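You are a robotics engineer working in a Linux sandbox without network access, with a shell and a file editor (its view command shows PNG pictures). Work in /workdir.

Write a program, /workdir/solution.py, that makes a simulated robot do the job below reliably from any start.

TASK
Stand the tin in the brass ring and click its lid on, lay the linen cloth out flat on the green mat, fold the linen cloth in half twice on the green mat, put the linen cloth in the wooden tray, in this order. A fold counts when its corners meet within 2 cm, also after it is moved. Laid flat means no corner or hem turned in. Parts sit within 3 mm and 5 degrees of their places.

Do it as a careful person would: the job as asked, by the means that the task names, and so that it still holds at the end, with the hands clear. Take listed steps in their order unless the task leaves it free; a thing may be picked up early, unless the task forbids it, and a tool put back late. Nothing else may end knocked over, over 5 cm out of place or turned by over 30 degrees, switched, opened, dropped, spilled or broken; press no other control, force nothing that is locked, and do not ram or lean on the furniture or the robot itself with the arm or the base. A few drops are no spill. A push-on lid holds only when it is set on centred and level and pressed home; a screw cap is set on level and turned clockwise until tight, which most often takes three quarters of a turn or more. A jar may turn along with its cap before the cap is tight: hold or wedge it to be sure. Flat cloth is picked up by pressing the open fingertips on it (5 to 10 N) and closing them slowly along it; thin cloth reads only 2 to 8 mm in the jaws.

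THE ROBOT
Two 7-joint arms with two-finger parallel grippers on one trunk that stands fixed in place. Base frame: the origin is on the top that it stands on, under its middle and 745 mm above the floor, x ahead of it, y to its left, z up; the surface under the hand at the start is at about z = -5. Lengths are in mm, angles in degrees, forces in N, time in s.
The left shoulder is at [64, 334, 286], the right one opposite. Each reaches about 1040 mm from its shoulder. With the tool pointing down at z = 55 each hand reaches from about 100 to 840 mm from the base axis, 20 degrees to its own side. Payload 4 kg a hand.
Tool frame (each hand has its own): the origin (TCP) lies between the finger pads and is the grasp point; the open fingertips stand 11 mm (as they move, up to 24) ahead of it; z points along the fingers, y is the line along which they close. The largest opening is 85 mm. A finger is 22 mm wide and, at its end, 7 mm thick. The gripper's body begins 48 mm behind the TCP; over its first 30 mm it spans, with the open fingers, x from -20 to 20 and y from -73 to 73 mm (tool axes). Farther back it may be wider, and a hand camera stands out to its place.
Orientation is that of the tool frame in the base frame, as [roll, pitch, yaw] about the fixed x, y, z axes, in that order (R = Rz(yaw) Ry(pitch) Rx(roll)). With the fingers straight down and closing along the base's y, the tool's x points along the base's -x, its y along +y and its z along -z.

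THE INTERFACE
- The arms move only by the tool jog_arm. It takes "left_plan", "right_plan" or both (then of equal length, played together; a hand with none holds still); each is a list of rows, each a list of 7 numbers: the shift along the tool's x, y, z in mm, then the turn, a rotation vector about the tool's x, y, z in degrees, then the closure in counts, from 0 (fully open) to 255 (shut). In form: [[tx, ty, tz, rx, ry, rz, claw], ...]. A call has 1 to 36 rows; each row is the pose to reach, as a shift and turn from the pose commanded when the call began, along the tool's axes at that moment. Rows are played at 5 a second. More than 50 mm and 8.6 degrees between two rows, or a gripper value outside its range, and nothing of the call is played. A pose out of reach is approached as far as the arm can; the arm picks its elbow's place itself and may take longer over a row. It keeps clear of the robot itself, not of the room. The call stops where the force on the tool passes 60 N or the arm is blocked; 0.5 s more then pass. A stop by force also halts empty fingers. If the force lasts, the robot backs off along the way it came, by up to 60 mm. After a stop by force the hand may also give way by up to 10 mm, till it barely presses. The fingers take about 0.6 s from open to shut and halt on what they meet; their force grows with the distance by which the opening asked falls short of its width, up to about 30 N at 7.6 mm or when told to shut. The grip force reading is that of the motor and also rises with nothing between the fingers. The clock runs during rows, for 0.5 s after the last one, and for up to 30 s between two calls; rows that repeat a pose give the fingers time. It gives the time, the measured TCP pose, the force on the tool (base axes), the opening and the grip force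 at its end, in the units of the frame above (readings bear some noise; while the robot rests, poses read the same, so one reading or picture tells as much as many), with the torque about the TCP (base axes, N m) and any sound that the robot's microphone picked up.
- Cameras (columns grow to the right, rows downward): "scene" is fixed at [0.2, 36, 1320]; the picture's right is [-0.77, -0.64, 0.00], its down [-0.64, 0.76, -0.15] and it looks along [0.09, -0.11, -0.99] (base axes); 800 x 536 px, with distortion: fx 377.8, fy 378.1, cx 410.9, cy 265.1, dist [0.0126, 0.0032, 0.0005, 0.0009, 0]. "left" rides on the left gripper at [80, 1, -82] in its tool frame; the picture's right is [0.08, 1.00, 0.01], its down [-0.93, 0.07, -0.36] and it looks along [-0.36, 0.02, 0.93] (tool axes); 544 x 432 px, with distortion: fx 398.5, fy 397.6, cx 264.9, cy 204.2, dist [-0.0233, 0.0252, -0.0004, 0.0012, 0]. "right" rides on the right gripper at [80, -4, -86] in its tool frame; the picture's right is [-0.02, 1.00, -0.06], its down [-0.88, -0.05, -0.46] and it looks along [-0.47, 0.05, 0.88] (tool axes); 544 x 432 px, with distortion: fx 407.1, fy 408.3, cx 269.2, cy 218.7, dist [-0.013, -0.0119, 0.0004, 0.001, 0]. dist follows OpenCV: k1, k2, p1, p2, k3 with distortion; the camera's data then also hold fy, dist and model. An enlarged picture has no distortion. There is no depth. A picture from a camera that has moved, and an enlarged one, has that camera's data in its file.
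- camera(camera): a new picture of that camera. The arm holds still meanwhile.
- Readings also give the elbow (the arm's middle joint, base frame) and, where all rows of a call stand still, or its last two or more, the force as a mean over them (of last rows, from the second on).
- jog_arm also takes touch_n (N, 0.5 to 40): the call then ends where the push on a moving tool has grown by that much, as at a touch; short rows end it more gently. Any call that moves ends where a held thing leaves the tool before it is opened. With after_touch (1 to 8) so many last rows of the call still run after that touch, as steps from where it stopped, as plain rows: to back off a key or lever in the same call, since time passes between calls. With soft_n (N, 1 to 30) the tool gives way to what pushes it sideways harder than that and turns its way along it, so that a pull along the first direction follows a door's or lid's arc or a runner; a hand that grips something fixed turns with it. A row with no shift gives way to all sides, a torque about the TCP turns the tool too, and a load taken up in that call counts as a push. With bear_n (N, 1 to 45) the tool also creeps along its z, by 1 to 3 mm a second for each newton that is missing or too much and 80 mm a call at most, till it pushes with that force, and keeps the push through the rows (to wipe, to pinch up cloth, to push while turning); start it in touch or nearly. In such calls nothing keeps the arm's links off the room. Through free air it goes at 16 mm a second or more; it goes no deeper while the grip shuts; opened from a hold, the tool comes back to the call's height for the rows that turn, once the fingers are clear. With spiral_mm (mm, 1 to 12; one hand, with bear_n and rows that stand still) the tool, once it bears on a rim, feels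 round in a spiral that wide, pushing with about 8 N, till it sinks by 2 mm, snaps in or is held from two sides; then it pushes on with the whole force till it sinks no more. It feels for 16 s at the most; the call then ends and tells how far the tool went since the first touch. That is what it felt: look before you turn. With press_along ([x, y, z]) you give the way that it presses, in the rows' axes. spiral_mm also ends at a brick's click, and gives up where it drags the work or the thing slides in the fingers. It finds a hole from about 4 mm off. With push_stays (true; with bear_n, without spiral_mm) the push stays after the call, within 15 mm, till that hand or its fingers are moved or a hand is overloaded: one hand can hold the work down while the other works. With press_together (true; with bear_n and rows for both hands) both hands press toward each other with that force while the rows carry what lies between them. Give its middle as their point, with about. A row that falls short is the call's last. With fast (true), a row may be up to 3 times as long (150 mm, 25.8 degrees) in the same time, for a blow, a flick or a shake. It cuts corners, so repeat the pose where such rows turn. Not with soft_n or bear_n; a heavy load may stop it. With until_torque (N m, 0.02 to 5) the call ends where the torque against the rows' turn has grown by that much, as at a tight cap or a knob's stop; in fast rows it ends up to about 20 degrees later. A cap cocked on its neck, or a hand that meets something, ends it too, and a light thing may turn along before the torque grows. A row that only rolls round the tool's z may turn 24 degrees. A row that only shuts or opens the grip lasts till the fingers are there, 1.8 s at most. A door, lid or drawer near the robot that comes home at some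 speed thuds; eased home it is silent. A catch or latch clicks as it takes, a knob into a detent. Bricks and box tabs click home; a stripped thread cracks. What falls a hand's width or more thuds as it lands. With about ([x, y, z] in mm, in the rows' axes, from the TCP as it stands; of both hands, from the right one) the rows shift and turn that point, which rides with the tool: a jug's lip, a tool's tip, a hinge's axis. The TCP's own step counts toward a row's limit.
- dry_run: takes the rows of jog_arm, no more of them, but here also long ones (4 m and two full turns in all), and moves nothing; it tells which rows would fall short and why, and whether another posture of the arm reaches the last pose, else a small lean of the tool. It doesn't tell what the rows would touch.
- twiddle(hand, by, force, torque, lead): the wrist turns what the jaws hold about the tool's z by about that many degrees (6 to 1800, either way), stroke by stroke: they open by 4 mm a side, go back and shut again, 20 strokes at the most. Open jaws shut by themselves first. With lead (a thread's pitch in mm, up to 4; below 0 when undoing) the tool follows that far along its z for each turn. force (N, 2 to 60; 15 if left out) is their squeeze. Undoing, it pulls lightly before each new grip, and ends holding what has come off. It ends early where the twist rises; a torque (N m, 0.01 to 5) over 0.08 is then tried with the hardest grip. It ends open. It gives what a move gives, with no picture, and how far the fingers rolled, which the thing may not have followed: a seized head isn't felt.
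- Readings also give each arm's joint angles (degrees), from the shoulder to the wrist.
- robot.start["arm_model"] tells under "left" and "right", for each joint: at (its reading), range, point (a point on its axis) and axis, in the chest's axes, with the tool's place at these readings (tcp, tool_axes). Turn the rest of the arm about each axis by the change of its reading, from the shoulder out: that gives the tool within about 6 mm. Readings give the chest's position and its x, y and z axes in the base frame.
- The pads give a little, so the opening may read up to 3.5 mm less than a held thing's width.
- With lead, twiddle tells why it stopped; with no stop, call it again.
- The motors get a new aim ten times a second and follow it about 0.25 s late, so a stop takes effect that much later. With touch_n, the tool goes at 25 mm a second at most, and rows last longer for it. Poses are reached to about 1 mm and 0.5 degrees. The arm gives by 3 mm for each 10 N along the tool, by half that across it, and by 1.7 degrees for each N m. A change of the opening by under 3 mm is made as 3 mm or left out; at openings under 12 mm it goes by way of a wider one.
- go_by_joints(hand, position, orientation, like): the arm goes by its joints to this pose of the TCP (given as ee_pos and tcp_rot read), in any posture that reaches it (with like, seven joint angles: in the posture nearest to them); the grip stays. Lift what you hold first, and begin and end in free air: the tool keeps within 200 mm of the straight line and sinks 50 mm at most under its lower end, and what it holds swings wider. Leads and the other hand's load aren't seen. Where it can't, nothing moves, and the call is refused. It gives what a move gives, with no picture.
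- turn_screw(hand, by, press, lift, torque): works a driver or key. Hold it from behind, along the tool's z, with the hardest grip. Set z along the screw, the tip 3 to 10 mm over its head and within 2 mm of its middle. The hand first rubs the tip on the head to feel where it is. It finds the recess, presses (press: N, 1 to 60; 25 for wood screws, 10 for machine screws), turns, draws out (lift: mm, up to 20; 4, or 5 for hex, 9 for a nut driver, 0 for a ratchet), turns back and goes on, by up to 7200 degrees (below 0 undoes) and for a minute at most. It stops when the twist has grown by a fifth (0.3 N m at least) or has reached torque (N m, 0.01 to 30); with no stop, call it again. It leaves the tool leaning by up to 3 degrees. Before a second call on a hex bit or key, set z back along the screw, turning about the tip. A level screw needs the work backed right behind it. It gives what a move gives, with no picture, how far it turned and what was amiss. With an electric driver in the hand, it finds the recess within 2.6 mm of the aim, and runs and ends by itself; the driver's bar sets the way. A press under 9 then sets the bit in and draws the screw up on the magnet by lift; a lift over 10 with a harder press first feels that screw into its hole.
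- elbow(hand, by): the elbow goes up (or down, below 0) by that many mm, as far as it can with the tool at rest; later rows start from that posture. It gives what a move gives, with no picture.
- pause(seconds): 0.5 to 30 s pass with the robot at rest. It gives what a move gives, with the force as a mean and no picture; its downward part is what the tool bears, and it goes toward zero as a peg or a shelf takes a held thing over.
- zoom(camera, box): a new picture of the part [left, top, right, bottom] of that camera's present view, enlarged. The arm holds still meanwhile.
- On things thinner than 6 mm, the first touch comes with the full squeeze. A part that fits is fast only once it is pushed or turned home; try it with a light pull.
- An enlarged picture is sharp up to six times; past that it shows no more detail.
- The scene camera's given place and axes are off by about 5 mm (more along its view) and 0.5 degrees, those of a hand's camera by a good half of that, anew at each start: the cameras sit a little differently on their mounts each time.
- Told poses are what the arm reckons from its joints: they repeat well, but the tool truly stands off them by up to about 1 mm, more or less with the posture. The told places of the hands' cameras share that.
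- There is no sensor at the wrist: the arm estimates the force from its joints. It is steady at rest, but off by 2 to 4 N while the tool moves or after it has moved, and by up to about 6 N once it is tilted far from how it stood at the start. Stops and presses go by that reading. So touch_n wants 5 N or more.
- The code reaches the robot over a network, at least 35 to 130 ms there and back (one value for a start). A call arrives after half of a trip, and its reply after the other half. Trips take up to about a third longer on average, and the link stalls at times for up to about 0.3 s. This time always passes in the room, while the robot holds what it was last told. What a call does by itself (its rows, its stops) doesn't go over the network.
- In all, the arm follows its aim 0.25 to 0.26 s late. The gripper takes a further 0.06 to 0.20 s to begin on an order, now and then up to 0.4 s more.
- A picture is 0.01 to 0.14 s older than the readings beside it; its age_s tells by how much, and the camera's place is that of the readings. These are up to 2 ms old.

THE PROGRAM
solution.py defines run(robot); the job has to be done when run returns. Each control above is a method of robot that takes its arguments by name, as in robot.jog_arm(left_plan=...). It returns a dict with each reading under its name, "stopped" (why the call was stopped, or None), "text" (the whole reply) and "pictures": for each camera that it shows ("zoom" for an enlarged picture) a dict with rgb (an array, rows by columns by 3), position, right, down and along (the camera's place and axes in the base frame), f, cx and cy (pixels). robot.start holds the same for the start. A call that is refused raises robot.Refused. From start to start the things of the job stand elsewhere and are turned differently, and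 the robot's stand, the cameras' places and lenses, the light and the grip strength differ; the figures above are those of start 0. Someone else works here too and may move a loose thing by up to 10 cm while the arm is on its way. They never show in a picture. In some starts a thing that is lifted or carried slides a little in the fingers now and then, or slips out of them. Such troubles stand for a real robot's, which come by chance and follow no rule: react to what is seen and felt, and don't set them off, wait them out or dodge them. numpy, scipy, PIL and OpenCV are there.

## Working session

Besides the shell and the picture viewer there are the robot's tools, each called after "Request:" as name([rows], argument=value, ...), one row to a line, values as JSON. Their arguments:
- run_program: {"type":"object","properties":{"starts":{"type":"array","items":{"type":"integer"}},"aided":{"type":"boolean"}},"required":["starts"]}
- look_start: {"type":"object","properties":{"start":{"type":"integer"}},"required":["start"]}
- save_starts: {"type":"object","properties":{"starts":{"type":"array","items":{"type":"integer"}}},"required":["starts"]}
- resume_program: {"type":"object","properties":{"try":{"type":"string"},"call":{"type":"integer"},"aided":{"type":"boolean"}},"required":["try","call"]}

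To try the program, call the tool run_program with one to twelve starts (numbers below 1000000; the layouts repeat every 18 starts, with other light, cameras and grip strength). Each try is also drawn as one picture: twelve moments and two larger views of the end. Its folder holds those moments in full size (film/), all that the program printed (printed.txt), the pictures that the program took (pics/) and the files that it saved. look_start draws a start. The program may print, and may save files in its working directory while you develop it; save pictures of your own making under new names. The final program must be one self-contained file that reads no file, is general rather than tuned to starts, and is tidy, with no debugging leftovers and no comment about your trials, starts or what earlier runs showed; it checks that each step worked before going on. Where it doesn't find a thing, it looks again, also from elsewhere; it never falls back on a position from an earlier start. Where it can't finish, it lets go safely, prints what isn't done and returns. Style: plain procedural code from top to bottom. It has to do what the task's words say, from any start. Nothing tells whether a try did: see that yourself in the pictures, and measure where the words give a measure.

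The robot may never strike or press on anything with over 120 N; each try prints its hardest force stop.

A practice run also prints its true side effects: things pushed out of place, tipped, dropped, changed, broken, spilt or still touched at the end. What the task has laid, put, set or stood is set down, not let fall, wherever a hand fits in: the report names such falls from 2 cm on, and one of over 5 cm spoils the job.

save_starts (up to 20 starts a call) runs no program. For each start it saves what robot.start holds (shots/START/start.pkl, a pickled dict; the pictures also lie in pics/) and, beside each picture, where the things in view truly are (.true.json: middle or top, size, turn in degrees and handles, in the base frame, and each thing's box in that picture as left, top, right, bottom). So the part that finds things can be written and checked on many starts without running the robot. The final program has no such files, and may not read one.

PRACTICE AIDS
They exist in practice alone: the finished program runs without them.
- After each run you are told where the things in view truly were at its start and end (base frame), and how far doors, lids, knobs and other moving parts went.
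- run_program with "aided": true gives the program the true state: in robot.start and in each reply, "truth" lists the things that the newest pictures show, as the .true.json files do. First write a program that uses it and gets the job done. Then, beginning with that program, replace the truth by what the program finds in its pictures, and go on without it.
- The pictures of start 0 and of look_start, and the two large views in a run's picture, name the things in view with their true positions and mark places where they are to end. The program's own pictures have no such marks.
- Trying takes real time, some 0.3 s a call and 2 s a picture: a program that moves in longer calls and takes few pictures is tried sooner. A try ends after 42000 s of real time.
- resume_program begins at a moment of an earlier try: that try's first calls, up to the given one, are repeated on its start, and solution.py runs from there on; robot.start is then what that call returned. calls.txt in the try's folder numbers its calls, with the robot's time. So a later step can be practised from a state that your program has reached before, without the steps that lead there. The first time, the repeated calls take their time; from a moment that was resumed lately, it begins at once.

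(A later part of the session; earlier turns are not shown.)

View /workdir/out/m1.png

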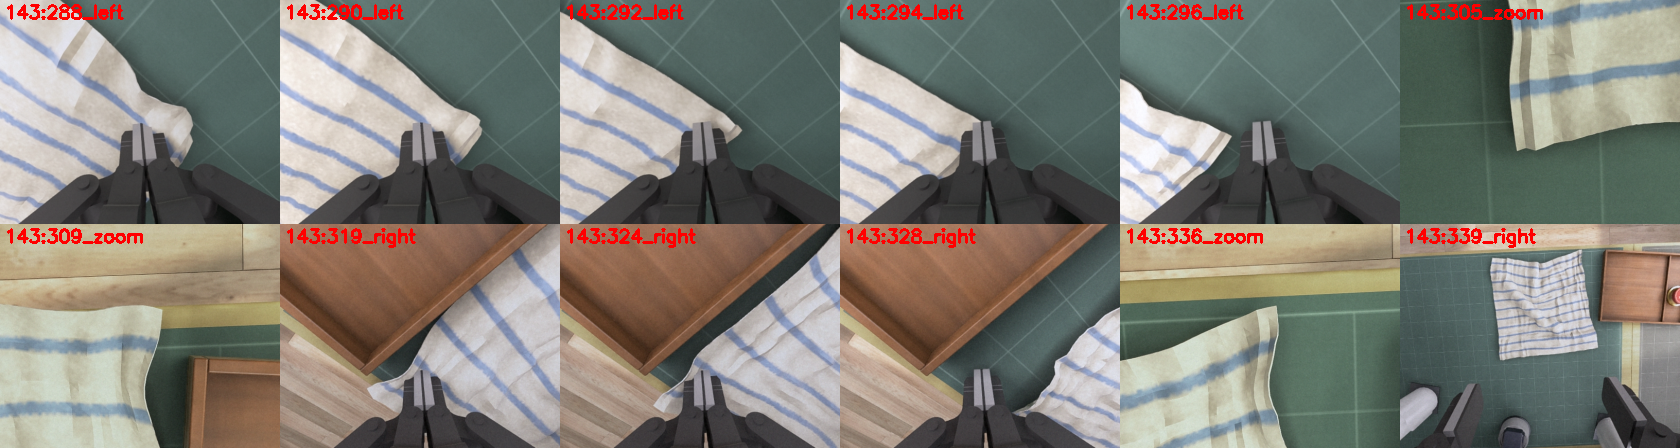

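```bash
cd /workdir && wc -l src/*.py && cat src/a_core.py src/y_run.py src/z_dev.py
```

```text
  270 src/a_core.py
  262 src/b_vision.py
  259 src/c_tin.py
  164 src/d_clothsee.py
  414 src/e_cloth.py
  287 src/f_fold.py
   55 src/y_run.py
   70 src/z_dev.py
 1781 total
"""Stand the tin in the ring and click its lid on, spread the cloth, fold it twice and lay it in the tray.

A pose is an array [x, y, z, yaw, lean x, lean y, claw] in the base frame. The lean is the way and the
angle by which the fingers point off the vertical; the jaws close across the direction of the yaw.
On the table, `u` runs along the mat away from the tray and `v` across it toward its free front edge.
"""
from contextlib import suppress
from itertools import permutations, product

import cv2
import numpy as np
from scipy import ndimage
from scipy.optimize import least_squares
from scipy.spatial.transform import Rotation

HANDS = ('left', 'right')
FOOT = {'left': np.array([60., 330.]), 'right': np.array([60., -330.])}
SHOULDER_Z, UPPER_ARM, FOREARM, WRIST_TO_TCP = 286., 421., 314.5, 309.5

S = {}  # what is known at present about the robot and the table


class GiveUp(Exception):
    """A step could not be brought to its end."""


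class Mishap(Exception):
    """The cloth slipped or came to lie badly, so that the work on it has to begin again."""


# ---------------------------------------------------------------- geometry

def length(v):
    return float(np.linalg.norm(v))


def unit(v):
    return np.asarray(v, float) / (length(v) + 1e-12)


def heading(v):
    return float(np.degrees(np.arctan2(v[1], v[0])))


def way(angle):
    return np.stack([np.cos(np.radians(angle)), np.sin(np.radians(angle))], -1)


def wrap(angle, period=360.):
    return (angle + period / 2) % period - period / 2


def cross(a, b):
    return a[..., 0] * b[..., 1] - a[..., 1] * b[..., 0]


def lifted(xy, z):
    xy = np.asarray(xy, float)
    return np.concatenate([xy, np.full(xy.shape[:-1] + (1,), z)], -1)


def spot(along, out):
    """The point that lies `along` the mat and `out` beyond its front edge."""
    return S['u'] * along + S['v'] * (S['front'] + out)


def tool_axes(q):
    turn = Rotation.from_rotvec([q[5], -q[4], 0], degrees=True) * Rotation.from_euler('z', q[3], degrees=True)
    return turn.as_matrix() @ np.diag([-1., 1., -1.])


def yaw_and_lean(axes):
    z = axes[:, 2]
    lean = unit(z[:2]) * np.degrees(np.arctan2(length(z[:2]), -z[2]))
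    upright = Rotation.from_rotvec([lean[1], -lean[0], 0], degrees=True).as_matrix().T @ axes
    return heading(-upright[:, 0]), lean


def claw(opening):
    return float(np.clip((85 - opening) * 3, 0, 255))


def tip_ahead(opening):
    """How far the fingertips stand ahead of the TCP."""
    return float(np.interp(opening, [0, 20, 35, 50, 70, 85], [23.9, 23.7, 22.6, 20.6, 16.3, 11]))


def tip_pose(xy, height, yaw, opening, lean=(0, 0)):
    """The pose with the fingertips round xy and their lowest edge at this height over the mat."""
    q = np.array([0, 0, 0, yaw, *lean, claw(opening)], float)
    axes = tool_axes(q)
    z = S['z0'] + height + 11 * abs(axes[2, 0]) + (opening / 2 + 7) * abs(axes[2, 1])
    q[:3] = lifted(xy, z) - axes[:, 2] * tip_ahead(opening)
    return q


def tip_place(q):
    return (q[:3] + tool_axes(q)[:, 2] * tip_ahead(85 - q[6] / 3))[:2]


def wrist(q):
    return q[:3] - WRIST_TO_TCP * tool_axes(q)[:, 2]


def middle_yaw(hand, xy):
    """The yaw at which the last joint is in the middle of its range."""
    return heading(np.asarray(xy[:2]) - FOOT[hand]) + 180


def posture(hand, q):
    """The joint angles for a pose with the elbow straight up, or None if it is out of reach."""
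    w = wrist(q) - lifted(FOOT[hand], SHOULDER_Z)
    a, b, d = UPPER_ARM, FOREARM, length(w)
    if not a - b < d < a + b:
        return None
    elbow = 180 - np.degrees(np.arccos((a * a + b * b - d * d) / (2 * a * b)))
    shoulder = np.degrees(np.arctan2(length(w[:2]), w[2]) - np.arccos((a * a + d * d - b * b) / (2 * a * d)))
    forearm = Rotation.from_euler('ZY', [heading(w), shoulder + elbow], degrees=True)
    rest = forearm.inv() * Rotation.from_matrix(tool_axes(q) @ np.diag([-1, -1, 1]))
    j5, j6, j7 = rest.as_euler('ZYZ', degrees=True)
    side = -1 if hand == 'left' else 1
    return np.array([side * heading(w), shoulder, 0, elbow, -side * j5, j6, -side * j7])


def in_reach(hand, q):
    j = posture(hand, q)
    return (j is not None and j[1] > -20 and 18 < j[3] < 142 and 8 < j[5] < 113 and abs(j[4]) < 150
            and abs(j[6]) < 168 and abs(q[3] - middle_yaw(hand, wrist(q))) < 185)


def hold_pose(hand, xy, height, yaw, opening=0, lean=(0, 0)):
    """Like tip_pose, leaning toward the arm's foot or away from it as far as the reach asks."""
    outward = unit(xy - FOOT[hand])
    for slant in sorted(range(-25, 41), key=abs):
        q = tip_pose(xy, height, yaw, opening, lean + outward * slant)
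        joints = posture(hand, q)
        if joints is not None and 24 < joints[3] < 140 and joints[5] < 111:
            break
    return q


def raised(hand, q, height=115):
    """A pose within reach that has the fingertips straight above those of q."""
    return hold_pose(hand, tip_place(q), height, q[3], 85 - q[6] / 3, q[4:6])


# ---------------------------------------------------------------- moving the arms

def pose(hand):
    """The measured pose, with the yaw unwound by the last joint and the claw as last ordered."""
    reply = S['reply']
    place = np.array(reply[hand + '_ee_pos'], float)
    axes = Rotation.from_euler('xyz', reply[hand + '_tcp_rot'], degrees=True).as_matrix()
    yaw, lean = yaw_and_lean(axes)
    joints = reply[hand + '_joint angles']
    wound = (joints[6] + wrap(joints[4]) * np.cos(np.radians(joints[5]))) * (1 if hand == 'left' else -1)
    guess = middle_yaw(hand, place - WRIST_TO_TCP * axes[:, 2]) - wound
    return np.array([*place, guess + wrap(yaw - guess), *lean, S['claw'][hand]])


def opening(hand):
    return S['reply'][hand + '_width']


def changed(q, xy=None, height=None, rise=0, opening=None):
    """A copy of a pose, or of a hand's present pose, with some of its parts changed."""
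    q = pose(q) if isinstance(q, str) else q.copy()
    if xy is not None:
        q[:2] = xy
    if height is not None:
        q[2] = S['z0'] + height
    if opening is not None:
        q[6] = claw(opening)
    q[2] += rise
    return q


def play(paths, **options):
    """Play a list of poses for one hand or both, a pose a row. Returns why it stopped early, or None."""
    count = max(map(len, paths.values()))
    begin = {hand: changed(hand, rise=-S['pressed'][hand]) for hand in paths}
    for first in range(0, count, 36):
        plans = {}
        for hand, path in paths.items():
            part = [path[min(k, len(path) - 1)] for k in range(first, min(count, first + 36))]
            back = tool_axes(begin[hand]).T
            plans[hand + '_plan'] = [
                np.r_[back @ (q - begin[hand])[:3],
                      Rotation.from_matrix(back @ tool_axes(q)).as_rotvec(degrees=True),
                      np.clip(q[6], 0, 255)].tolist() for q in part]
            begin[hand] = part[-1]
            S['claw'][hand] = part[-1][6]
        S['reply'] = S['robot'].jog_arm(**plans, **options)
        log_reply()
        stopped = S['reply']['stopped']
        S['heard'] += str(S['reply'].get('heard', ''))
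        for hand in paths:
            short = pose(hand)[2] - begin[hand][2]
            S['pressed'][hand] = short if .4 < short < 15 and not stopped and 'bear_n' not in options else 0
        if stopped:
            return stopped
    return None


def in_step(targets, step, turn):
    """Rows through the way points, such that the hands pass their way points together."""
    now = {hand: changed(hand, rise=-S['pressed'][hand]) for hand in targets[0]}
    paths = {hand: [] for hand in now}
    for target in targets:
        shifts = {hand: target[hand] - now[hand] for hand in now}
        rows = max(max(length(d[:3]) / step, (abs(d[3]) + length(d[4:6])) / turn) for d in shifts.values())
        rows = int(rows) + 1
        for hand in now:
            paths[hand] += [now[hand] + shifts[hand] * (k + 1) / rows for k in range(rows)]
        now = target
    return paths


def move(hand, *points, step=35, **options):
    return play(in_step([{hand: q} for q in points], step, 7), **options)


def carry(targets, step=30):
    """Move through way points ({hand: pose} each) with rounded corners and gentle starts and stops."""
    paths = in_step(targets, step, 7)
    for hand, path in paths.items():
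        padded = np.array([changed(hand, rise=-S['pressed'][hand])] * 4 + path + [path[-1]] * 4)
        paths[hand] = [padded[k:k + 5].mean(0) for k in range(len(padded) - 4)]
    if play(paths):
        raise Mishap('a move with the cloth was stopped')


def rise(hand):
    for _ in range(2):
        if pose(hand)[2] < S['z0'] + 115:
            move(hand, raised(hand, pose(hand)))


def jump(hand, q):
    """Take an empty hand through free air to a pose, in the arm's standard posture."""
    joints = posture(hand, q)
    if joints is None:
        raise GiveUp('a pose is out of the %s arm\'s reach' % hand)
    if abs(joints[4]) > 100:
        joints[4:] = wrap(joints[4] + 180), -joints[5], wrap(joints[6] + 180)
    rise(hand)
    angles = Rotation.from_matrix(tool_axes(q)).as_euler('xyz', degrees=True)
    try:
        S['reply'] = S['robot'].go_by_joints(hand=hand, position=q[:3].tolist(), orientation=angles.tolist(),
                                             like=joints.tolist())
        log_reply()
    except S['robot'].Refused:
        log('   refused', hand, q.round(), sys.exc_info()[1])
        move(hand, q)
    if abs(S['claw'][hand] - q[6]) > 1:
        play({hand: [np.r_[pose(hand)[:6], q[6]]]})


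def touch_down(hand, q, beyond=8, force=5):
    """Go down onto the pose, and a little beyond it, until something is felt."""
    return move(hand, changed(q, rise=-beyond), step=2, touch_n=force) is not None


def park(hand):
    xy = np.array([450., 400.]) if hand == 'left' else FOOT[hand] + way(heading(-S['u']) + 25) * 470
    middle = middle_yaw(hand, xy)
    if length(pose(hand)[:2] - xy) > 30:
        jump(hand, np.array([*xy, 230, np.clip(pose(hand)[3], middle - 90, middle + 90), 0, 0, 0]))


# ---------------------------------------------------------------- the whole job

def wake_up(robot):
    S.update({'robot': robot, 'reply': robot.start, 'z0': 0., 'mount error': np.zeros(6), 'heard': '',
              'claw': {hand: claw(robot.start[hand + '_width']) for hand in HANDS},
              'pressed': {hand: 0 for hand in HANDS},
              'dice': np.random.default_rng(0), 'fetches': 0, 'crumpled': []})
    q = pose('right')
    S['mount'] = reframed(robot.start['pictures']['right'], -tool_axes(q).T @ q[:3], tool_axes(q).T)


def survey():
    survey_mat()
    calibrate_camera()
    survey_tray('ring')
    survey_edges()


def deal_with_cloth():
    survey_tray('lid on the tin')
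    S['work'] = max((corners_of(*S['tray']) @ S['u']).max() + 195, FOOT['right'] @ S['u'] - 50)
    log('WORK', S['work'])
    feel_table_edge()
    fold_and_put_away()


def let_go_safely():
    """Set down what is still held and take both hands up."""
    if 'work' in S:
        put_down()
    for hand in HANDS:
        if claw(opening(hand) - 5) < S['claw'][hand]:
            touch_down(hand, changed(hand, height=15))
            play({hand: [changed(hand, opening=opening(hand) + 16)] * 2})
        rise(hand)


def run(robot):
    robot = Counted(robot)  # dev
    wake_up(robot)
    steps = [(survey, 'finding the mat, the tray and the ring'),
             (stand_tin_in_ring, 'standing the tin in the ring'),
             (click_lid_on, 'clicking the lid on'),
             (deal_with_cloth, 'laying the cloth flat, folding it twice and putting it in the tray')]
    try:
        while steps:
            steps[0][0]()
            steps.pop(0)
    except (GiveUp, robot.Refused) as reason:
        log('GiveUp:', reason)
        print('Stopped: %s. Not done: %s.' % (reason, '; '.join(name for _, name in steps)))
        with suppress(GiveUp, robot.Refused):
            let_go_safely()


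import sys, pickle, time, os
_log = open('log.txt', 'a') if not os.environ.get('OFFLINE') else sys.stdout
_t0 = time.time(); LIMIT = 3300
def log(*a):
    if not os.environ.get('QUIET'): print(*[np.round(x, 1).tolist() if isinstance(x, np.ndarray) else round(float(x), 2) if isinstance(x, (float, np.floating)) else x for x in a], file=_log, flush=True)
def log_reply():
    r = S['reply']
    extra = {k: v for k, v in r.items() if not k.startswith(('left_', 'right_', 'chest')) and k not in ('text', 'clock', 'truth', 'pictures') and v and 'joints allow' not in k and not k.startswith('stopped in')}
    if extra and not (len(extra) == 1 and 'as much as was asked' in str(extra)): log('   !', r['clock'], str(extra)[:260])
def log_hand(tag, *hands):
    r = S['reply']
    for h in hands or HANDS:
        log(tag, h[0], 't', r['clock'], 'rt %.0f' % (time.time() - _t0), 'call', S['robot'].calls, pose(h), 'F', r[h + '_ft_force'], 'w', r[h + '_width'], r[h + '_grip_force'], 'J', np.round(r[h + '_joint angles']).astype(int).tolist())
def log_shot(shot, reply):
    S['n'] = S.get('n', 0) + 1
    S['truth'] = reply.get('truth', [])
    state = {k: v for k, v in S.items() if k not in ('robot', 'mount', 'reply')}
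    state['mount'] = {k: v for k, v in S['mount'].items() if k != 'rgb'}; state['reply'] = {k: v for k, v in S['reply'].items() if k != 'pictures'}
    pickle.dump(dict(pic=shot, tag=S.get('tag', ''), S=state, call=S['robot'].calls, last=dict(truth=S['truth'])), open('snap%02d.pkl' % S['n'], 'wb'))
    log('  snap', S['n'], S.get('tag', ''), 'call', S['robot'].calls, 't', S['reply']['clock'])
def log_tag(t): S['tag'] = t
def truth(name, key='centre'):
    for t in S.get('truth', []):
        if t['name'] == name and key in t: return t
def log_truth(*names):
    for n in names:
        t = truth(n)
        if t: log('    TRUE', n, {k: v for k, v in t.items() if k not in ('name', 'box', 'corners')})
class Counted:
    def __init__(self, robot): self.robot = robot; self.calls = 0; self.start = robot.start; self.Refused = robot.Refused
    def __getattr__(self, name):
        def call(**kw):
            self.calls += 1
            if time.time() - _t0 > LIMIT: raise RuntimeError('dev time limit')
            return getattr(self.robot, name)(**kw)
        return call
def resume(robot, path):
    S.update(pickle.load(open(path, 'rb'))['S']); S['robot'] = Counted(robot); S['n'] = 0
    r = S['reply'] = robot.start if 'left_width' in robot.start else S['robot'].pause(seconds=.5)
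    S['claw'] = {h: (255 if r[h + '_width'] < 10 else claw(r[h + '_width'] - 12) if r[h + '_grip_force'] > 10 else claw(round(r[h + '_width']))) for h in HANDS}
    S['pressed'] = {h: 0 for h in HANDS}
def uv(p): return [round(float(np.dot(p[:2], S['u']) - S['work'])), round(float(np.dot(p[:2], S['v']) - S['front']))] + [round(z - S['z0']) for z in p[2:]]
def log_cloth(cloth):
    t = truth('linen cloth')
    if t: log('CLOTH', t['lies_open'], 'top', round(t['top_z'] - S['z0']), [uv(p) for p in t['own_corners']])
    if cloth is not None:
        c, wavy, blunt = four_sides(cloth)
        log('   seen', side_lengths(c).round(), 'wavy %.1f blunt %.1f' % (wavy, blunt.max()), 'hidden', cloth['hidden'].sum(), [uv(p) for p in c])
def log_peek(cam):
    if cam == "scene": return log_zoom(tip_place(pose("left")), 200, 150)
    S['truth'] = S['robot'].camera(camera=cam).get('truth', []); log_cloth(None)
def fake_state(robot, st):
    import json
    T = sum([json.load(open(f'/workdir/shots/{st}/pics/000_{c}.true.json'))['things'] for c in ('scene', 'left', 'right')], [])
    class R: start = pickle.load(open(f'/workdir/shots/{st}/start.pkl', 'rb'))
    wake_up(R); S['robot'] = Counted(robot); r = S['reply'] = S['robot'].pause(seconds=.5)
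    S['claw'] = {h: claw(round(r[h + '_width'])) for h in HANDS}
    m = [t for t in T if t['name'] == 'green mat'][0]; t = T[0]; b = [t for t in T if t['name'] == 'wooden tray' and 'top' in t][0]
    u, v = way(m['yaw']), way(m['yaw'] - 90); c = np.array(m['top'][:2])
    S.update({'u': u, 'v': v, 'front': c @ v + 340, 'back': c @ v - 340, 'end': c @ u - 480, 'far end': c @ u + 480, 'z0': m['top'][2], 'tray': (np.array(t['centre'][:2]), t['yaw'], np.array(t['size'][:2])), 'bay': (np.array(b['top'][:2]), b['yaw'], np.array(b['size']))})
    S['work'] = max((corners_of(*S['tray']) @ S['u']).max() + 195, FOOT['right'] @ S['u'] - 50)
def log_zoom(c, rad=230, z=0):
    if 'scene' not in S: S['scene'] = {k: v for k, v in S['robot'].camera(camera='scene')['pictures']['scene'].items() if k != 'rgb'}
    px = project(S['scene'], circle(c, rad, z)); lo = np.maximum(px.min(0), 0); hi = np.minimum(px.max(0), [800, 536])
    S['truth'] = S['robot'].zoom(camera='scene', box=[int(lo[0]), int(lo[1]), int(hi[0]), int(hi[1])]).get('truth', []); log_cloth(None)
def log_gap(square):
    t = truth('linen cloth')
    if not t: return None
    P = np.array(t['own_corners']); D = np.linalg.norm(P[:, None] - P, axis=-1)
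    return round(D.max()) if square or t['lies_open'] < .35 else round(np.sort(D, 1)[:, 1].max())
```

```bash
cd /workdir && cat src/e_cloth.py
```

```text
# ---------------------------------------------------------------- handling the cloth

CLOTH_SIDE = 338
PINCH = 42  # the opening from which the fingertips gather a ridge of cloth
HELD = .5  # the jaws read more than this with cloth in them
SIDE = {'left': 1, 'right': -1}
HAND_BALLS = np.array([[0, 0, -60, 48], [0, 35, -60, 32], [0, -35, -60, 32], [85, 0, -90, 32],
                       [55, 0, -160, 50], [0, 0, -250, 50]], float)


def hand_balls(q):
    return q[:3] + HAND_BALLS[:, :3] @ tool_axes(q).T


def usable(hand, q):
    """Whether the arm reaches the pose with its hand clear of the trunk and of both arms' feet."""
    posts = np.array([[15, 0], FOOT['left'], FOOT['right']])
    gaps = np.linalg.norm(hand_balls(q)[:, None, :2] - posts, axis=-1) - HAND_BALLS[:, 3:]
    return gaps.min() > 58 and in_reach(hand, q)


def arms_apart(left, right):
    arms = [np.linspace(FOOT[hand], wrist(q)[:2], 25) for hand, q in zip(HANDS, (left, right))]
    gaps = np.linalg.norm(hand_balls(left)[:, None] - hand_balls(right), axis=-1) - HAND_BALLS[:, 3:] - HAND_BALLS[:, 3]
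    return np.linalg.norm(arms[0][:, None] - arms[1], axis=-1).min() > 135 and gaps.min() > 25


def pinch_poses(hand, xy, yaw, opening=PINCH):
    """The usable poses with both open fingertips on the mat, for this yaw and for the opposite one."""
    poses = []
    for angle in yaw + 180 * np.arange(-3, 4):
        if abs(angle - middle_yaw(hand, xy)) < 180:
            toward = way(angle) * np.sign(way(angle) @ (FOOT[hand] - xy)) * (1 if length(xy - FOOT[hand]) < 450 else -1)
            leaning = (tip_pose(xy, 0, angle, opening, toward * slant) for slant in range(0, 25, 3))
            poses.append(next((q for q in leaning if usable(hand, q) and in_reach(hand, changed(q, rise=40))), None))
    return [q for q in poses if q is not None]


def pair(middle, axis, span, height, turns=(0, 0), lean=0):
    """Both hands shut, span apart along the axis, the left one at its head and leaning out by `lean`."""
    return {hand: hold_pose(hand, middle + SIDE[hand] * way(axis) * span / 2, height, axis + turn,
                            lean=-way(axis) * lean * (hand == 'left')) for hand, turn in zip(HANDS, turns)}


def set_down(goals):
    """Bring the fingertips down until they touch."""
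    for hand in sorted(goals, reverse=True):
        jump(hand, raised(hand, goals[hand]))
    play(in_step([{hand: changed(q, rise=up) for hand, q in goals.items()} for up in (40, 20, 8)], 25, 7))
    for hand, q in goals.items():
        touch_down(hand, q)


def gathering(hand, press=2.4):
    """Rows that press the open fingertips on the cloth and shut them along it."""
    wide = 85 - S['claw'][hand] / 3
    return [changed(hand, rise=tip_ahead(w) - tip_ahead(wide) - press, opening=w)
            for w in (wide, *np.linspace(wide, 13, 5), 0, 0)]


def pinch(goals):
    set_down(goals)
    log_hand('down', *goals)
    rows = {hand: gathering(hand) for hand in goals}
    play(rows)
    log_hand('pinch', *goals)
    if min(map(opening, goals)) < HELD:
        play({hand: rows[hand][::-1] for hand in goals})
        raise Mishap('the fingers got no cloth')


def check_held(hands=HANDS):
    if min(map(opening, hands)) < HELD:
        raise Mishap('the cloth slipped out of a hand')


def let_go(axis, gap=18):
    """Open both hands a little and draw them off the ends of the ridge that they held."""
    play({hand: [changed(hand, opening=gap)] * 2 for hand in HANDS})
    apart = {hand: raised(hand, changed(hand, pose(hand)[:2] + SIDE[hand] * way(axis) * 28), pose(hand)[2] - S['z0'] - 8)
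             for hand in HANDS}
    play(in_step([apart, {hand: raised(hand, q) for hand, q in apart.items()}], 18, 7))


def lift_off(hands=HANDS):
    play(in_step([{hand: changed(hand, rise=up) for hand in hands} for up in (0, 3, 20)]
                 + [{hand: raised(hand, pose(hand)) for hand in hands}], 32, 7))


def drag_out(hand):
    """Hang the cloth from one hand and lay it down at full length at the place of work."""
    q = pose(hand)
    low, high = (150, 290) if hand == 'right' else (20, 220)
    yaw = np.clip(q[3], low, high)
    path = [(tip_place(q), max(q[2] - S['z0'], 50), q[3]), (spot(S['work'] - 40, -190), max(q[2], 150), yaw)]
    path += [(spot(S['work'] + along, out), height, yaw) for along, out, height in
             ((60, -160, 460), (290, -130, 460), (220, -135, 400), (-90, -160, 60), (-135, -160, 16))]
    carry([{hand: hold_pose(hand, *point)} for point in path], 38)
    play({hand: [changed(hand, opening=50)] * 2})
    S['crumpled'] = []


def put_down():
    """After a mishap, lay down on the mat what is still held."""
    for _ in range(3):
        holding = [hand for hand in HANDS if S['claw'][hand] > 240 and opening(hand) > HELD]
        log_hand('put down')
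        for hand in HANDS:
            if hand not in holding[-1:] and S['claw'][hand] > 200:
                play({hand: [changed(hand, rise=3, opening=40)] * 2})
        for hand in HANDS:
            if holding and hand != holding[-1]:
                park(hand)
        try:
            if holding:
                drag_out(holding[-1])
            return
        except Mishap:
            continue


def tray_room(xy):
    """How far a point lies outside the tray."""
    return -cv2.pointPolygonTest(np.float32(corners_of(*S['tray'])), tuple(map(float, xy)), True)


def fetch_cloth():
    """Find the cloth by its stripes, take it by the end that is nearest to the place of work and draw it there."""
    park('left')
    log_tag('heap')
    for place in (spot(S['end'], -380), spot(S['work'], -200), S['bay'][0], spot(S['end'] - 200, -380)):
        points = find_stripes(look_at(place, 500, -30), place)
        if points is not None and length(points.mean(0) - place) > 110:
            points = find_stripes(look_at(points.mean(0), 500, -30), points.mean(0))
        if points is not None:
            break
    else:
        raise GiveUp('the cloth was not found')
    middle = points.mean(0)
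    goal = spot(S['work'] - 80, -100) + S['dice'].normal(size=2) * 60 * S['fetches']
    S['fetches'] += 1
    for xy in points[np.argsort(np.linalg.norm(points - goal, axis=1))][20::10]:
        xy = xy + unit(middle - xy) * 14
        poses = pinch_poses('right', xy, heading(middle - xy))
        if poses and abs(tray_room(xy)) > 45:
            log('fetch', xy, middle); log_truth('linen cloth')
            pinch({'right': min(poses, key=lambda q: abs(q[3] - 220))})
            return drag_out('right')
    raise GiveUp('the cloth lies out of reach')


def grips_at(cloth, hand, tip, axis):
    """Pinches near a tip with both fingertips on the cloth, as (cost, pose); best is a ridge along the axis."""
    near = cloth['grid'][covered(cloth, circle(tip['at'], 70, 0)[:, :2]) & cloth['mask']]
    near = near[np.argsort(np.linalg.norm(near - tip['at'], axis=1))]
    prints = np.array([[x, y] for x in (-12, 12) for y in (-PINCH / 2 - 11, 0, PINCH / 2 + 11)])
    grips = []
    for turn in (0, 30, -30, 60, -60, 90):
        yaw = axis + turn
        fits = cloth['mask'][cells(cloth, near[:, None] + prints @ way(np.array([yaw, yaw + 90])))].all(1)
        xy = near[fits.argmax()]
        if fits.any() and min(tray_room(xy + way(yaw + 90) * y) for y in (-34, 0, 34)) > 17:
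            grips += [(abs(turn) / 250 + length(xy - tip['at']) / 150 + length(q[4:6]) / 100, q)
                      for q in pinch_poses(hand, xy, yaw)]
    return grips


def hem_likeness(cloth, a, b):
    """How far the outline between two tips runs straight, and along the stripes or across them (0 to 1)."""
    edge, count = cloth['edge'], len(cloth['edge'])
    run, first = min(((q['index'] - p['index']) % count, p['index']) for p, q in ((a, b), (b, a)))
    straight = np.clip((length(a['at'] - b['at']) / run - .8) / .15, 0, 1)
    return cloth['with the weave'][(first + np.arange(run)) % count].mean() * straight


def can_spread(goals, turn):
    """Whether the wrists can turn far enough for the whole way over the front edge and back."""
    return all(abs(q[3] + turn - middle_yaw(hand, spot(S['work'] + SIDE[hand] * 155, out))) < 160
               for hand, q in goals.items() for out in (70, -310))


def choose_pair(cloth, tried):
    """Pinches at the two tips that most likely are the ends of one hem, on another side than those tried in vain.

    Returns the poses, whether it looks like a whole hem, and the side of the cloth as a heading.
    """
    def trust(tip):
        crumpled = any(length(xy - tip['at']) < 75 for xy in S['crumpled'])
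        return 0 if crumpled else np.interp(tip['corner'], [0, .15, 1], [.1, .8, 1])

    pairs = []
    for a, b in permutations(cloth['tips'], 2):
        apart = length(a['at'] - b['at'])
        if apart > 190:
            hem, inward = hem_likeness(cloth, a, b), leads_inward(a['at'], b['at'], cloth['middle'])
            side = heading(a['at'] - b['at']) + (-90 if inward else 90)
            whole = hem > .5 and 295 < apart < 365 and cloth['mask'].sum() > 55000
            score = (1.2 * np.interp(hem, [.25, .55], [0, 1]) * np.interp(apart, [275, 300, 350, 375], [0, 1, 1, 0])
                     + np.interp(apart, [170, 320, 340, 460], [0, .3, .3, -1]) + .4 * hem + .8 * (trust(a) + trust(b))
                     + .2 * inward + whole * (.3 * inward + min(apart - 295, 28) / 30)
                     - 1.5 * sum(abs(wrap(side - other)) < 45 for other in tried) + S['dice'].normal() * .05)
            pairs.append((score, whole, side, a, b))
    best = (-99, None, False, 0)
    for score, whole, side, a, b in sorted(pairs, key=lambda entry: -entry[0]):
        axis = heading(a['at'] - b['at'])
        turn = wrap(heading(S['u']) - axis)
        if score - .4 < best[0] or abs(turn) > 135:
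            continue
        for (left_cost, left), (right_cost, right) in product(grips_at(cloth, 'left', a, axis), grips_at(cloth, 'right', b, axis)):
            goals = {'left': left, 'right': right}
            twist = abs(left[3] + turn - 135) + abs(right[3] + turn - 190)
            total = score - left_cost - right_cost - abs(turn) / 500 - twist / 3000
            if total > best[0] and can_spread(goals, turn) and arms_apart(left, right):
                best = total, goals, whole and max(abs(wrap(q[3] - axis, 180)) for q in (left, right)) < 5, side
                log_pair = (round(score, 2), round(total, 2), uv(a['at']), uv(b['at']), a['corner'], b['corner'], turn, wrap(left[3] - axis, 180), wrap(right[3] - axis, 180))
    if best[1]: log('pair', *log_pair)  # dev
    return best[1:]


def leads_inward(left, right, body):
    """Whether the cloth's body is in front of the hands once they stand side by side along the mat."""
    return cross(left - right, body - right) < 0


def shake_out(cloth):
    """Take the cloth by one tip and lay it down anew."""
    options = [(tip['corner'] + length(tip['at'] - cloth['middle']) / 200 - cost + S['dice'].normal() * .1, hand, q)
               for tip in cloth['tips'] for hand in HANDS
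               for cost, q in grips_at(cloth, hand, tip, heading(tip['at'] - cloth['middle']))]
    if not options:
        return fetch_cloth()
    _, hand, q = max(options, key=lambda option: option[0])
    log('shake', hand, q)
    if hand == 'left':
        park('right')
    pinch({hand: q})
    drag_out(hand)


def held_span():
    return length(tip_place(pose('left')) - tip_place(pose('right')))


def hang(goals):
    """Lift the cloth by two pinches and draw it gently taut between them. Returns their span and the hands' turns."""
    def pull():
        return (np.array(S['reply']['right_ft_force']) - S['reply']['left_ft_force'])[:2] @ S['u']

    pinch(goals)
    left, right = tip_place(goals['left']), tip_place(goals['right'])
    middle, span, square = (left + right) / 2, length(left - right) - 8, heading(S['u'])
    axis = square - wrap(square - heading(left - right))
    turns = [goals[hand][3] - axis for hand in HANDS]
    air = spot(S['work'], -140)
    carry([pair(middle, axis, span, 40, turns)]
          + [pair(middle + (air - middle) * t, axis + (square - axis) * t, span, 130 + 210 * min(1, 1.5 * t), turns)
             for t in np.linspace(0, 1, 7)], 40)
    pulls = [pull()]
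    while span < 400 and pulls[-1] < np.median(pulls[-6:-1] or pulls) + 4:
        check_held()
        span += 8
        if play(in_step([pair(air, square, span, 340, turns)], 20, 7)):
            raise Mishap('the cloth was pulled out of a hand')
        pulls.append(pull())
    check_held()
    log('pulls', np.array(pulls))
    return held_span() - 10, turns


def stroking(hand, reach):
    """Rows that open the shut jaws on the cloth: one fingertip holds it down while the other strokes it by `reach`."""
    q = pose(hand)
    return [changed(q, q[:2] + unit(reach) * w / 2, opening=w, rise=tip_ahead(w) - tip_ahead(0) - 1.5)
            for w in (0, *np.linspace(13, length(reach), 7))]


def smooth_ridges():
    """Stroke out the two pinched ridges toward the rear."""
    for hand in HANDS:
        touch_down(hand, changed(hand, rise=-8))
    play({hand: stroking(hand, (PINCH + 3) * (SIDE[hand] * S['u'] / 10 - S['v'])) for hand in HANDS})
    lift_off()


def lay_inward(span, turns, by_hem):
    """Let the cloth hang beyond the table's edge and draw it in over it, which wipes its trailing part flat."""
    square = heading(S['u'])
    along = max(S['work'], (corners_of(*S['tray']) @ S['u']).max() + span / 2 + 35)

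    def at(out, height):
        return pair(spot(along, out), square, span, height, turns)

    last = next((out for out in range(-302, -150, 10) if all(usable(*entry) for entry in at(out, 8).items())), -150)
    rest, height = at(last, 8), 55 if by_hem or span > 330 else 110
    for hand, q in rest.items():
        for level in pinch_poses(hand, tip_place(q) - S['v'] * PINCH / 2, q[3]):
            if by_hem and abs(level[3] - q[3]) < 1:
                rest[hand] = tip_pose(tip_place(q), 8, q[3], 0, level[4:6])
    carry([at(70, 330), at(70, height + 15), at(-100, height), at(last + 10, height), at(last - 2, 25), rest], 30)
    check_held()
    S['crumpled'] = [] if by_hem else [tip_place(q) for q in rest.values()]
    smooth_ridges() if by_hem else let_go(square, 36)


def lay_outward(span, turns):
    """Lay the cloth down toward the front and let go just past the table's edge, where the ridges fall out."""
    carry([pair(spot(S['work'], out), heading(S['u']), span, height, turns)
           for out, height in ((-305, 325), (-303, 300), (-235, 250), (-30, 45), (32, 14))], 26)
    S['crumpled'] = []
    let_go(heading(S['u']), 36)


def spread(cloth, goals, by_hem):
    """Hang the cloth from two points and lay it down. A held hem has to lead, or it would end folded back."""
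    inward = leads_inward(tip_place(goals['left']), tip_place(goals['right']), cloth['middle'])
    span, turns = hang(goals)
    by_hem = by_hem and 275 < span < 330
    log('span', span, ('I' if inward else 'O') if by_hem else 'g')
    if by_hem and not inward:
        lay_outward(span, turns)
    else:
        lay_inward(span, turns, by_hem)


def slide(places, shift, widen=0):
    """Press the shut fingertips on the cloth at these places ({hand: xy}) and shift it along the mat."""
    yaw = heading(S['u'])
    ends = {hand: hold_pose(hand, xy + shift + SIDE[hand] * S['u'] * widen, 0, yaw) for hand, xy in places.items()}
    begins = {hand: hold_pose(hand, xy, 115, yaw) for hand, xy in places.items()}
    leans = {hand: max(begins[hand][4:6], ends[hand][4:6], key=length) for hand in places}
    set_down({hand: tip_pose(xy, 0, yaw, 0, leans[hand]) for hand, xy in places.items()})
    play({hand: [changed(hand, rise=-1.5)] * 2 for hand in places})
    log_hand('pressing', *places)
    carry([{hand: changed(hand, pose(hand)[:2] + tip_place(ends[hand]) - xy, rise=-S['pressed'][hand])
            for hand, xy in places.items()}], 10)
    log_hand('slid', *places)
    lift_off(places)


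def pull_back(cloth):
    """Slide a spread cloth that reaches over the front edge back by its rear corners. False if they are not in order."""
    inner = cloth['grid'][grown(cloth['mask'], -17)]
    if S['crumpled'] or cloth['mask'].sum() < 55000:
        return False
    rear = (inner @ S['v']).min() - S['front']
    left, right = [inner[np.argmax(inner @ (SIDE[hand] * S['u'] - S['v']))] for hand in HANDS]
    shift = spot(S['work'], min(-336, rear - 10)) - (left + right) / 2
    if length(left - right) < 190 or rear + shift @ S['v'] < -365:
        return False
    log('pull back', uv(left), uv(right), shift @ S['v'])
    slide({'left': left, 'right': right}, shift, 2)
    return True


def pull_in(cloth):
    """Draw what hangs over the front edge up onto the mat."""
    inner = cloth['grid'][grown(cloth['mask'], -7)]
    band = inner[inner @ S['v'] > (inner @ S['v']).max() - 40]
    left, right = (band[band @ S['u'] * side > (band @ S['u'] * side).max() - 25].mean(0) for side in (1, -1))
    log('pull in', uv(left), uv(right))
    slide({'left': left, 'right': right} if length(left - right) > 190 else {'right': band.mean(0)}, -110 * S['v'])


def unevenness(cloth, side):
    """How far the cloth is from a square with this side on the open mat. Below 1, no corner or hem is turned in."""
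    corners, wavy, blunt = four_sides(cloth)
    sides = side_lengths(corners)
    skew = abs(length(corners[0] - corners[2]) - length(corners[1] - corners[3]))
    return max(wavy / 9, blunt.max() / 8, np.ptp(sides) / 21, skew / 24, (side - sides.mean()) / 7, cloth['hidden'].sum() / 15)


def lay_flat():
    """Spread the cloth again and again, from other sides when that gains nothing, until it lies flat.

    Each time that it comes out nearly flat, a little more of what is left is put down to its own size and waves.
    """
    widest, tried, nearly_flat = 0, [], 0
    for _ in range(45):
        try:
            cloth = look_at_cloth(spot(S['work'], -200), 570)
            if cloth is None:
                fetch_cloth()
                continue
            if unevenness(cloth, CLOTH_SIDE - nearly_flat) < min(1 + nearly_flat / 25, 1.4):
                corners = four_sides(cloth)[0]
                S['side'] = side_lengths(corners).mean()
                return corners
            area = cloth['mask'].sum()
            in_front = cloth['edge'] @ S['v'] > S['front'] - 12
            overhanging = (cloth['hidden'] & in_front).sum()
            if (cloth['hidden'] & ~in_front).mean() > .15 and area < 55000:
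                fetch_cloth()
                continue
            if overhanging >= 15 and pull_back(cloth):
                continue
            if overhanging > 110:
                pull_in(cloth)
                continue
            if area > widest + 4000:
                widest, tried = area, []
            nearly_flat += area > 104000
            goals, by_hem, side = choose_pair(cloth, tried)
            if goals and len(tried) < (12 if widest > 104000 else 4):
                tried.append(side)
                spread(cloth, goals, by_hem)
            else:
                widest, tried = 0, []
                shake_out(cloth)
        except Mishap as mishap:
            log('MISHAP', mishap)
            put_down()
    raise GiveUp('the cloth would not lie flat')
```

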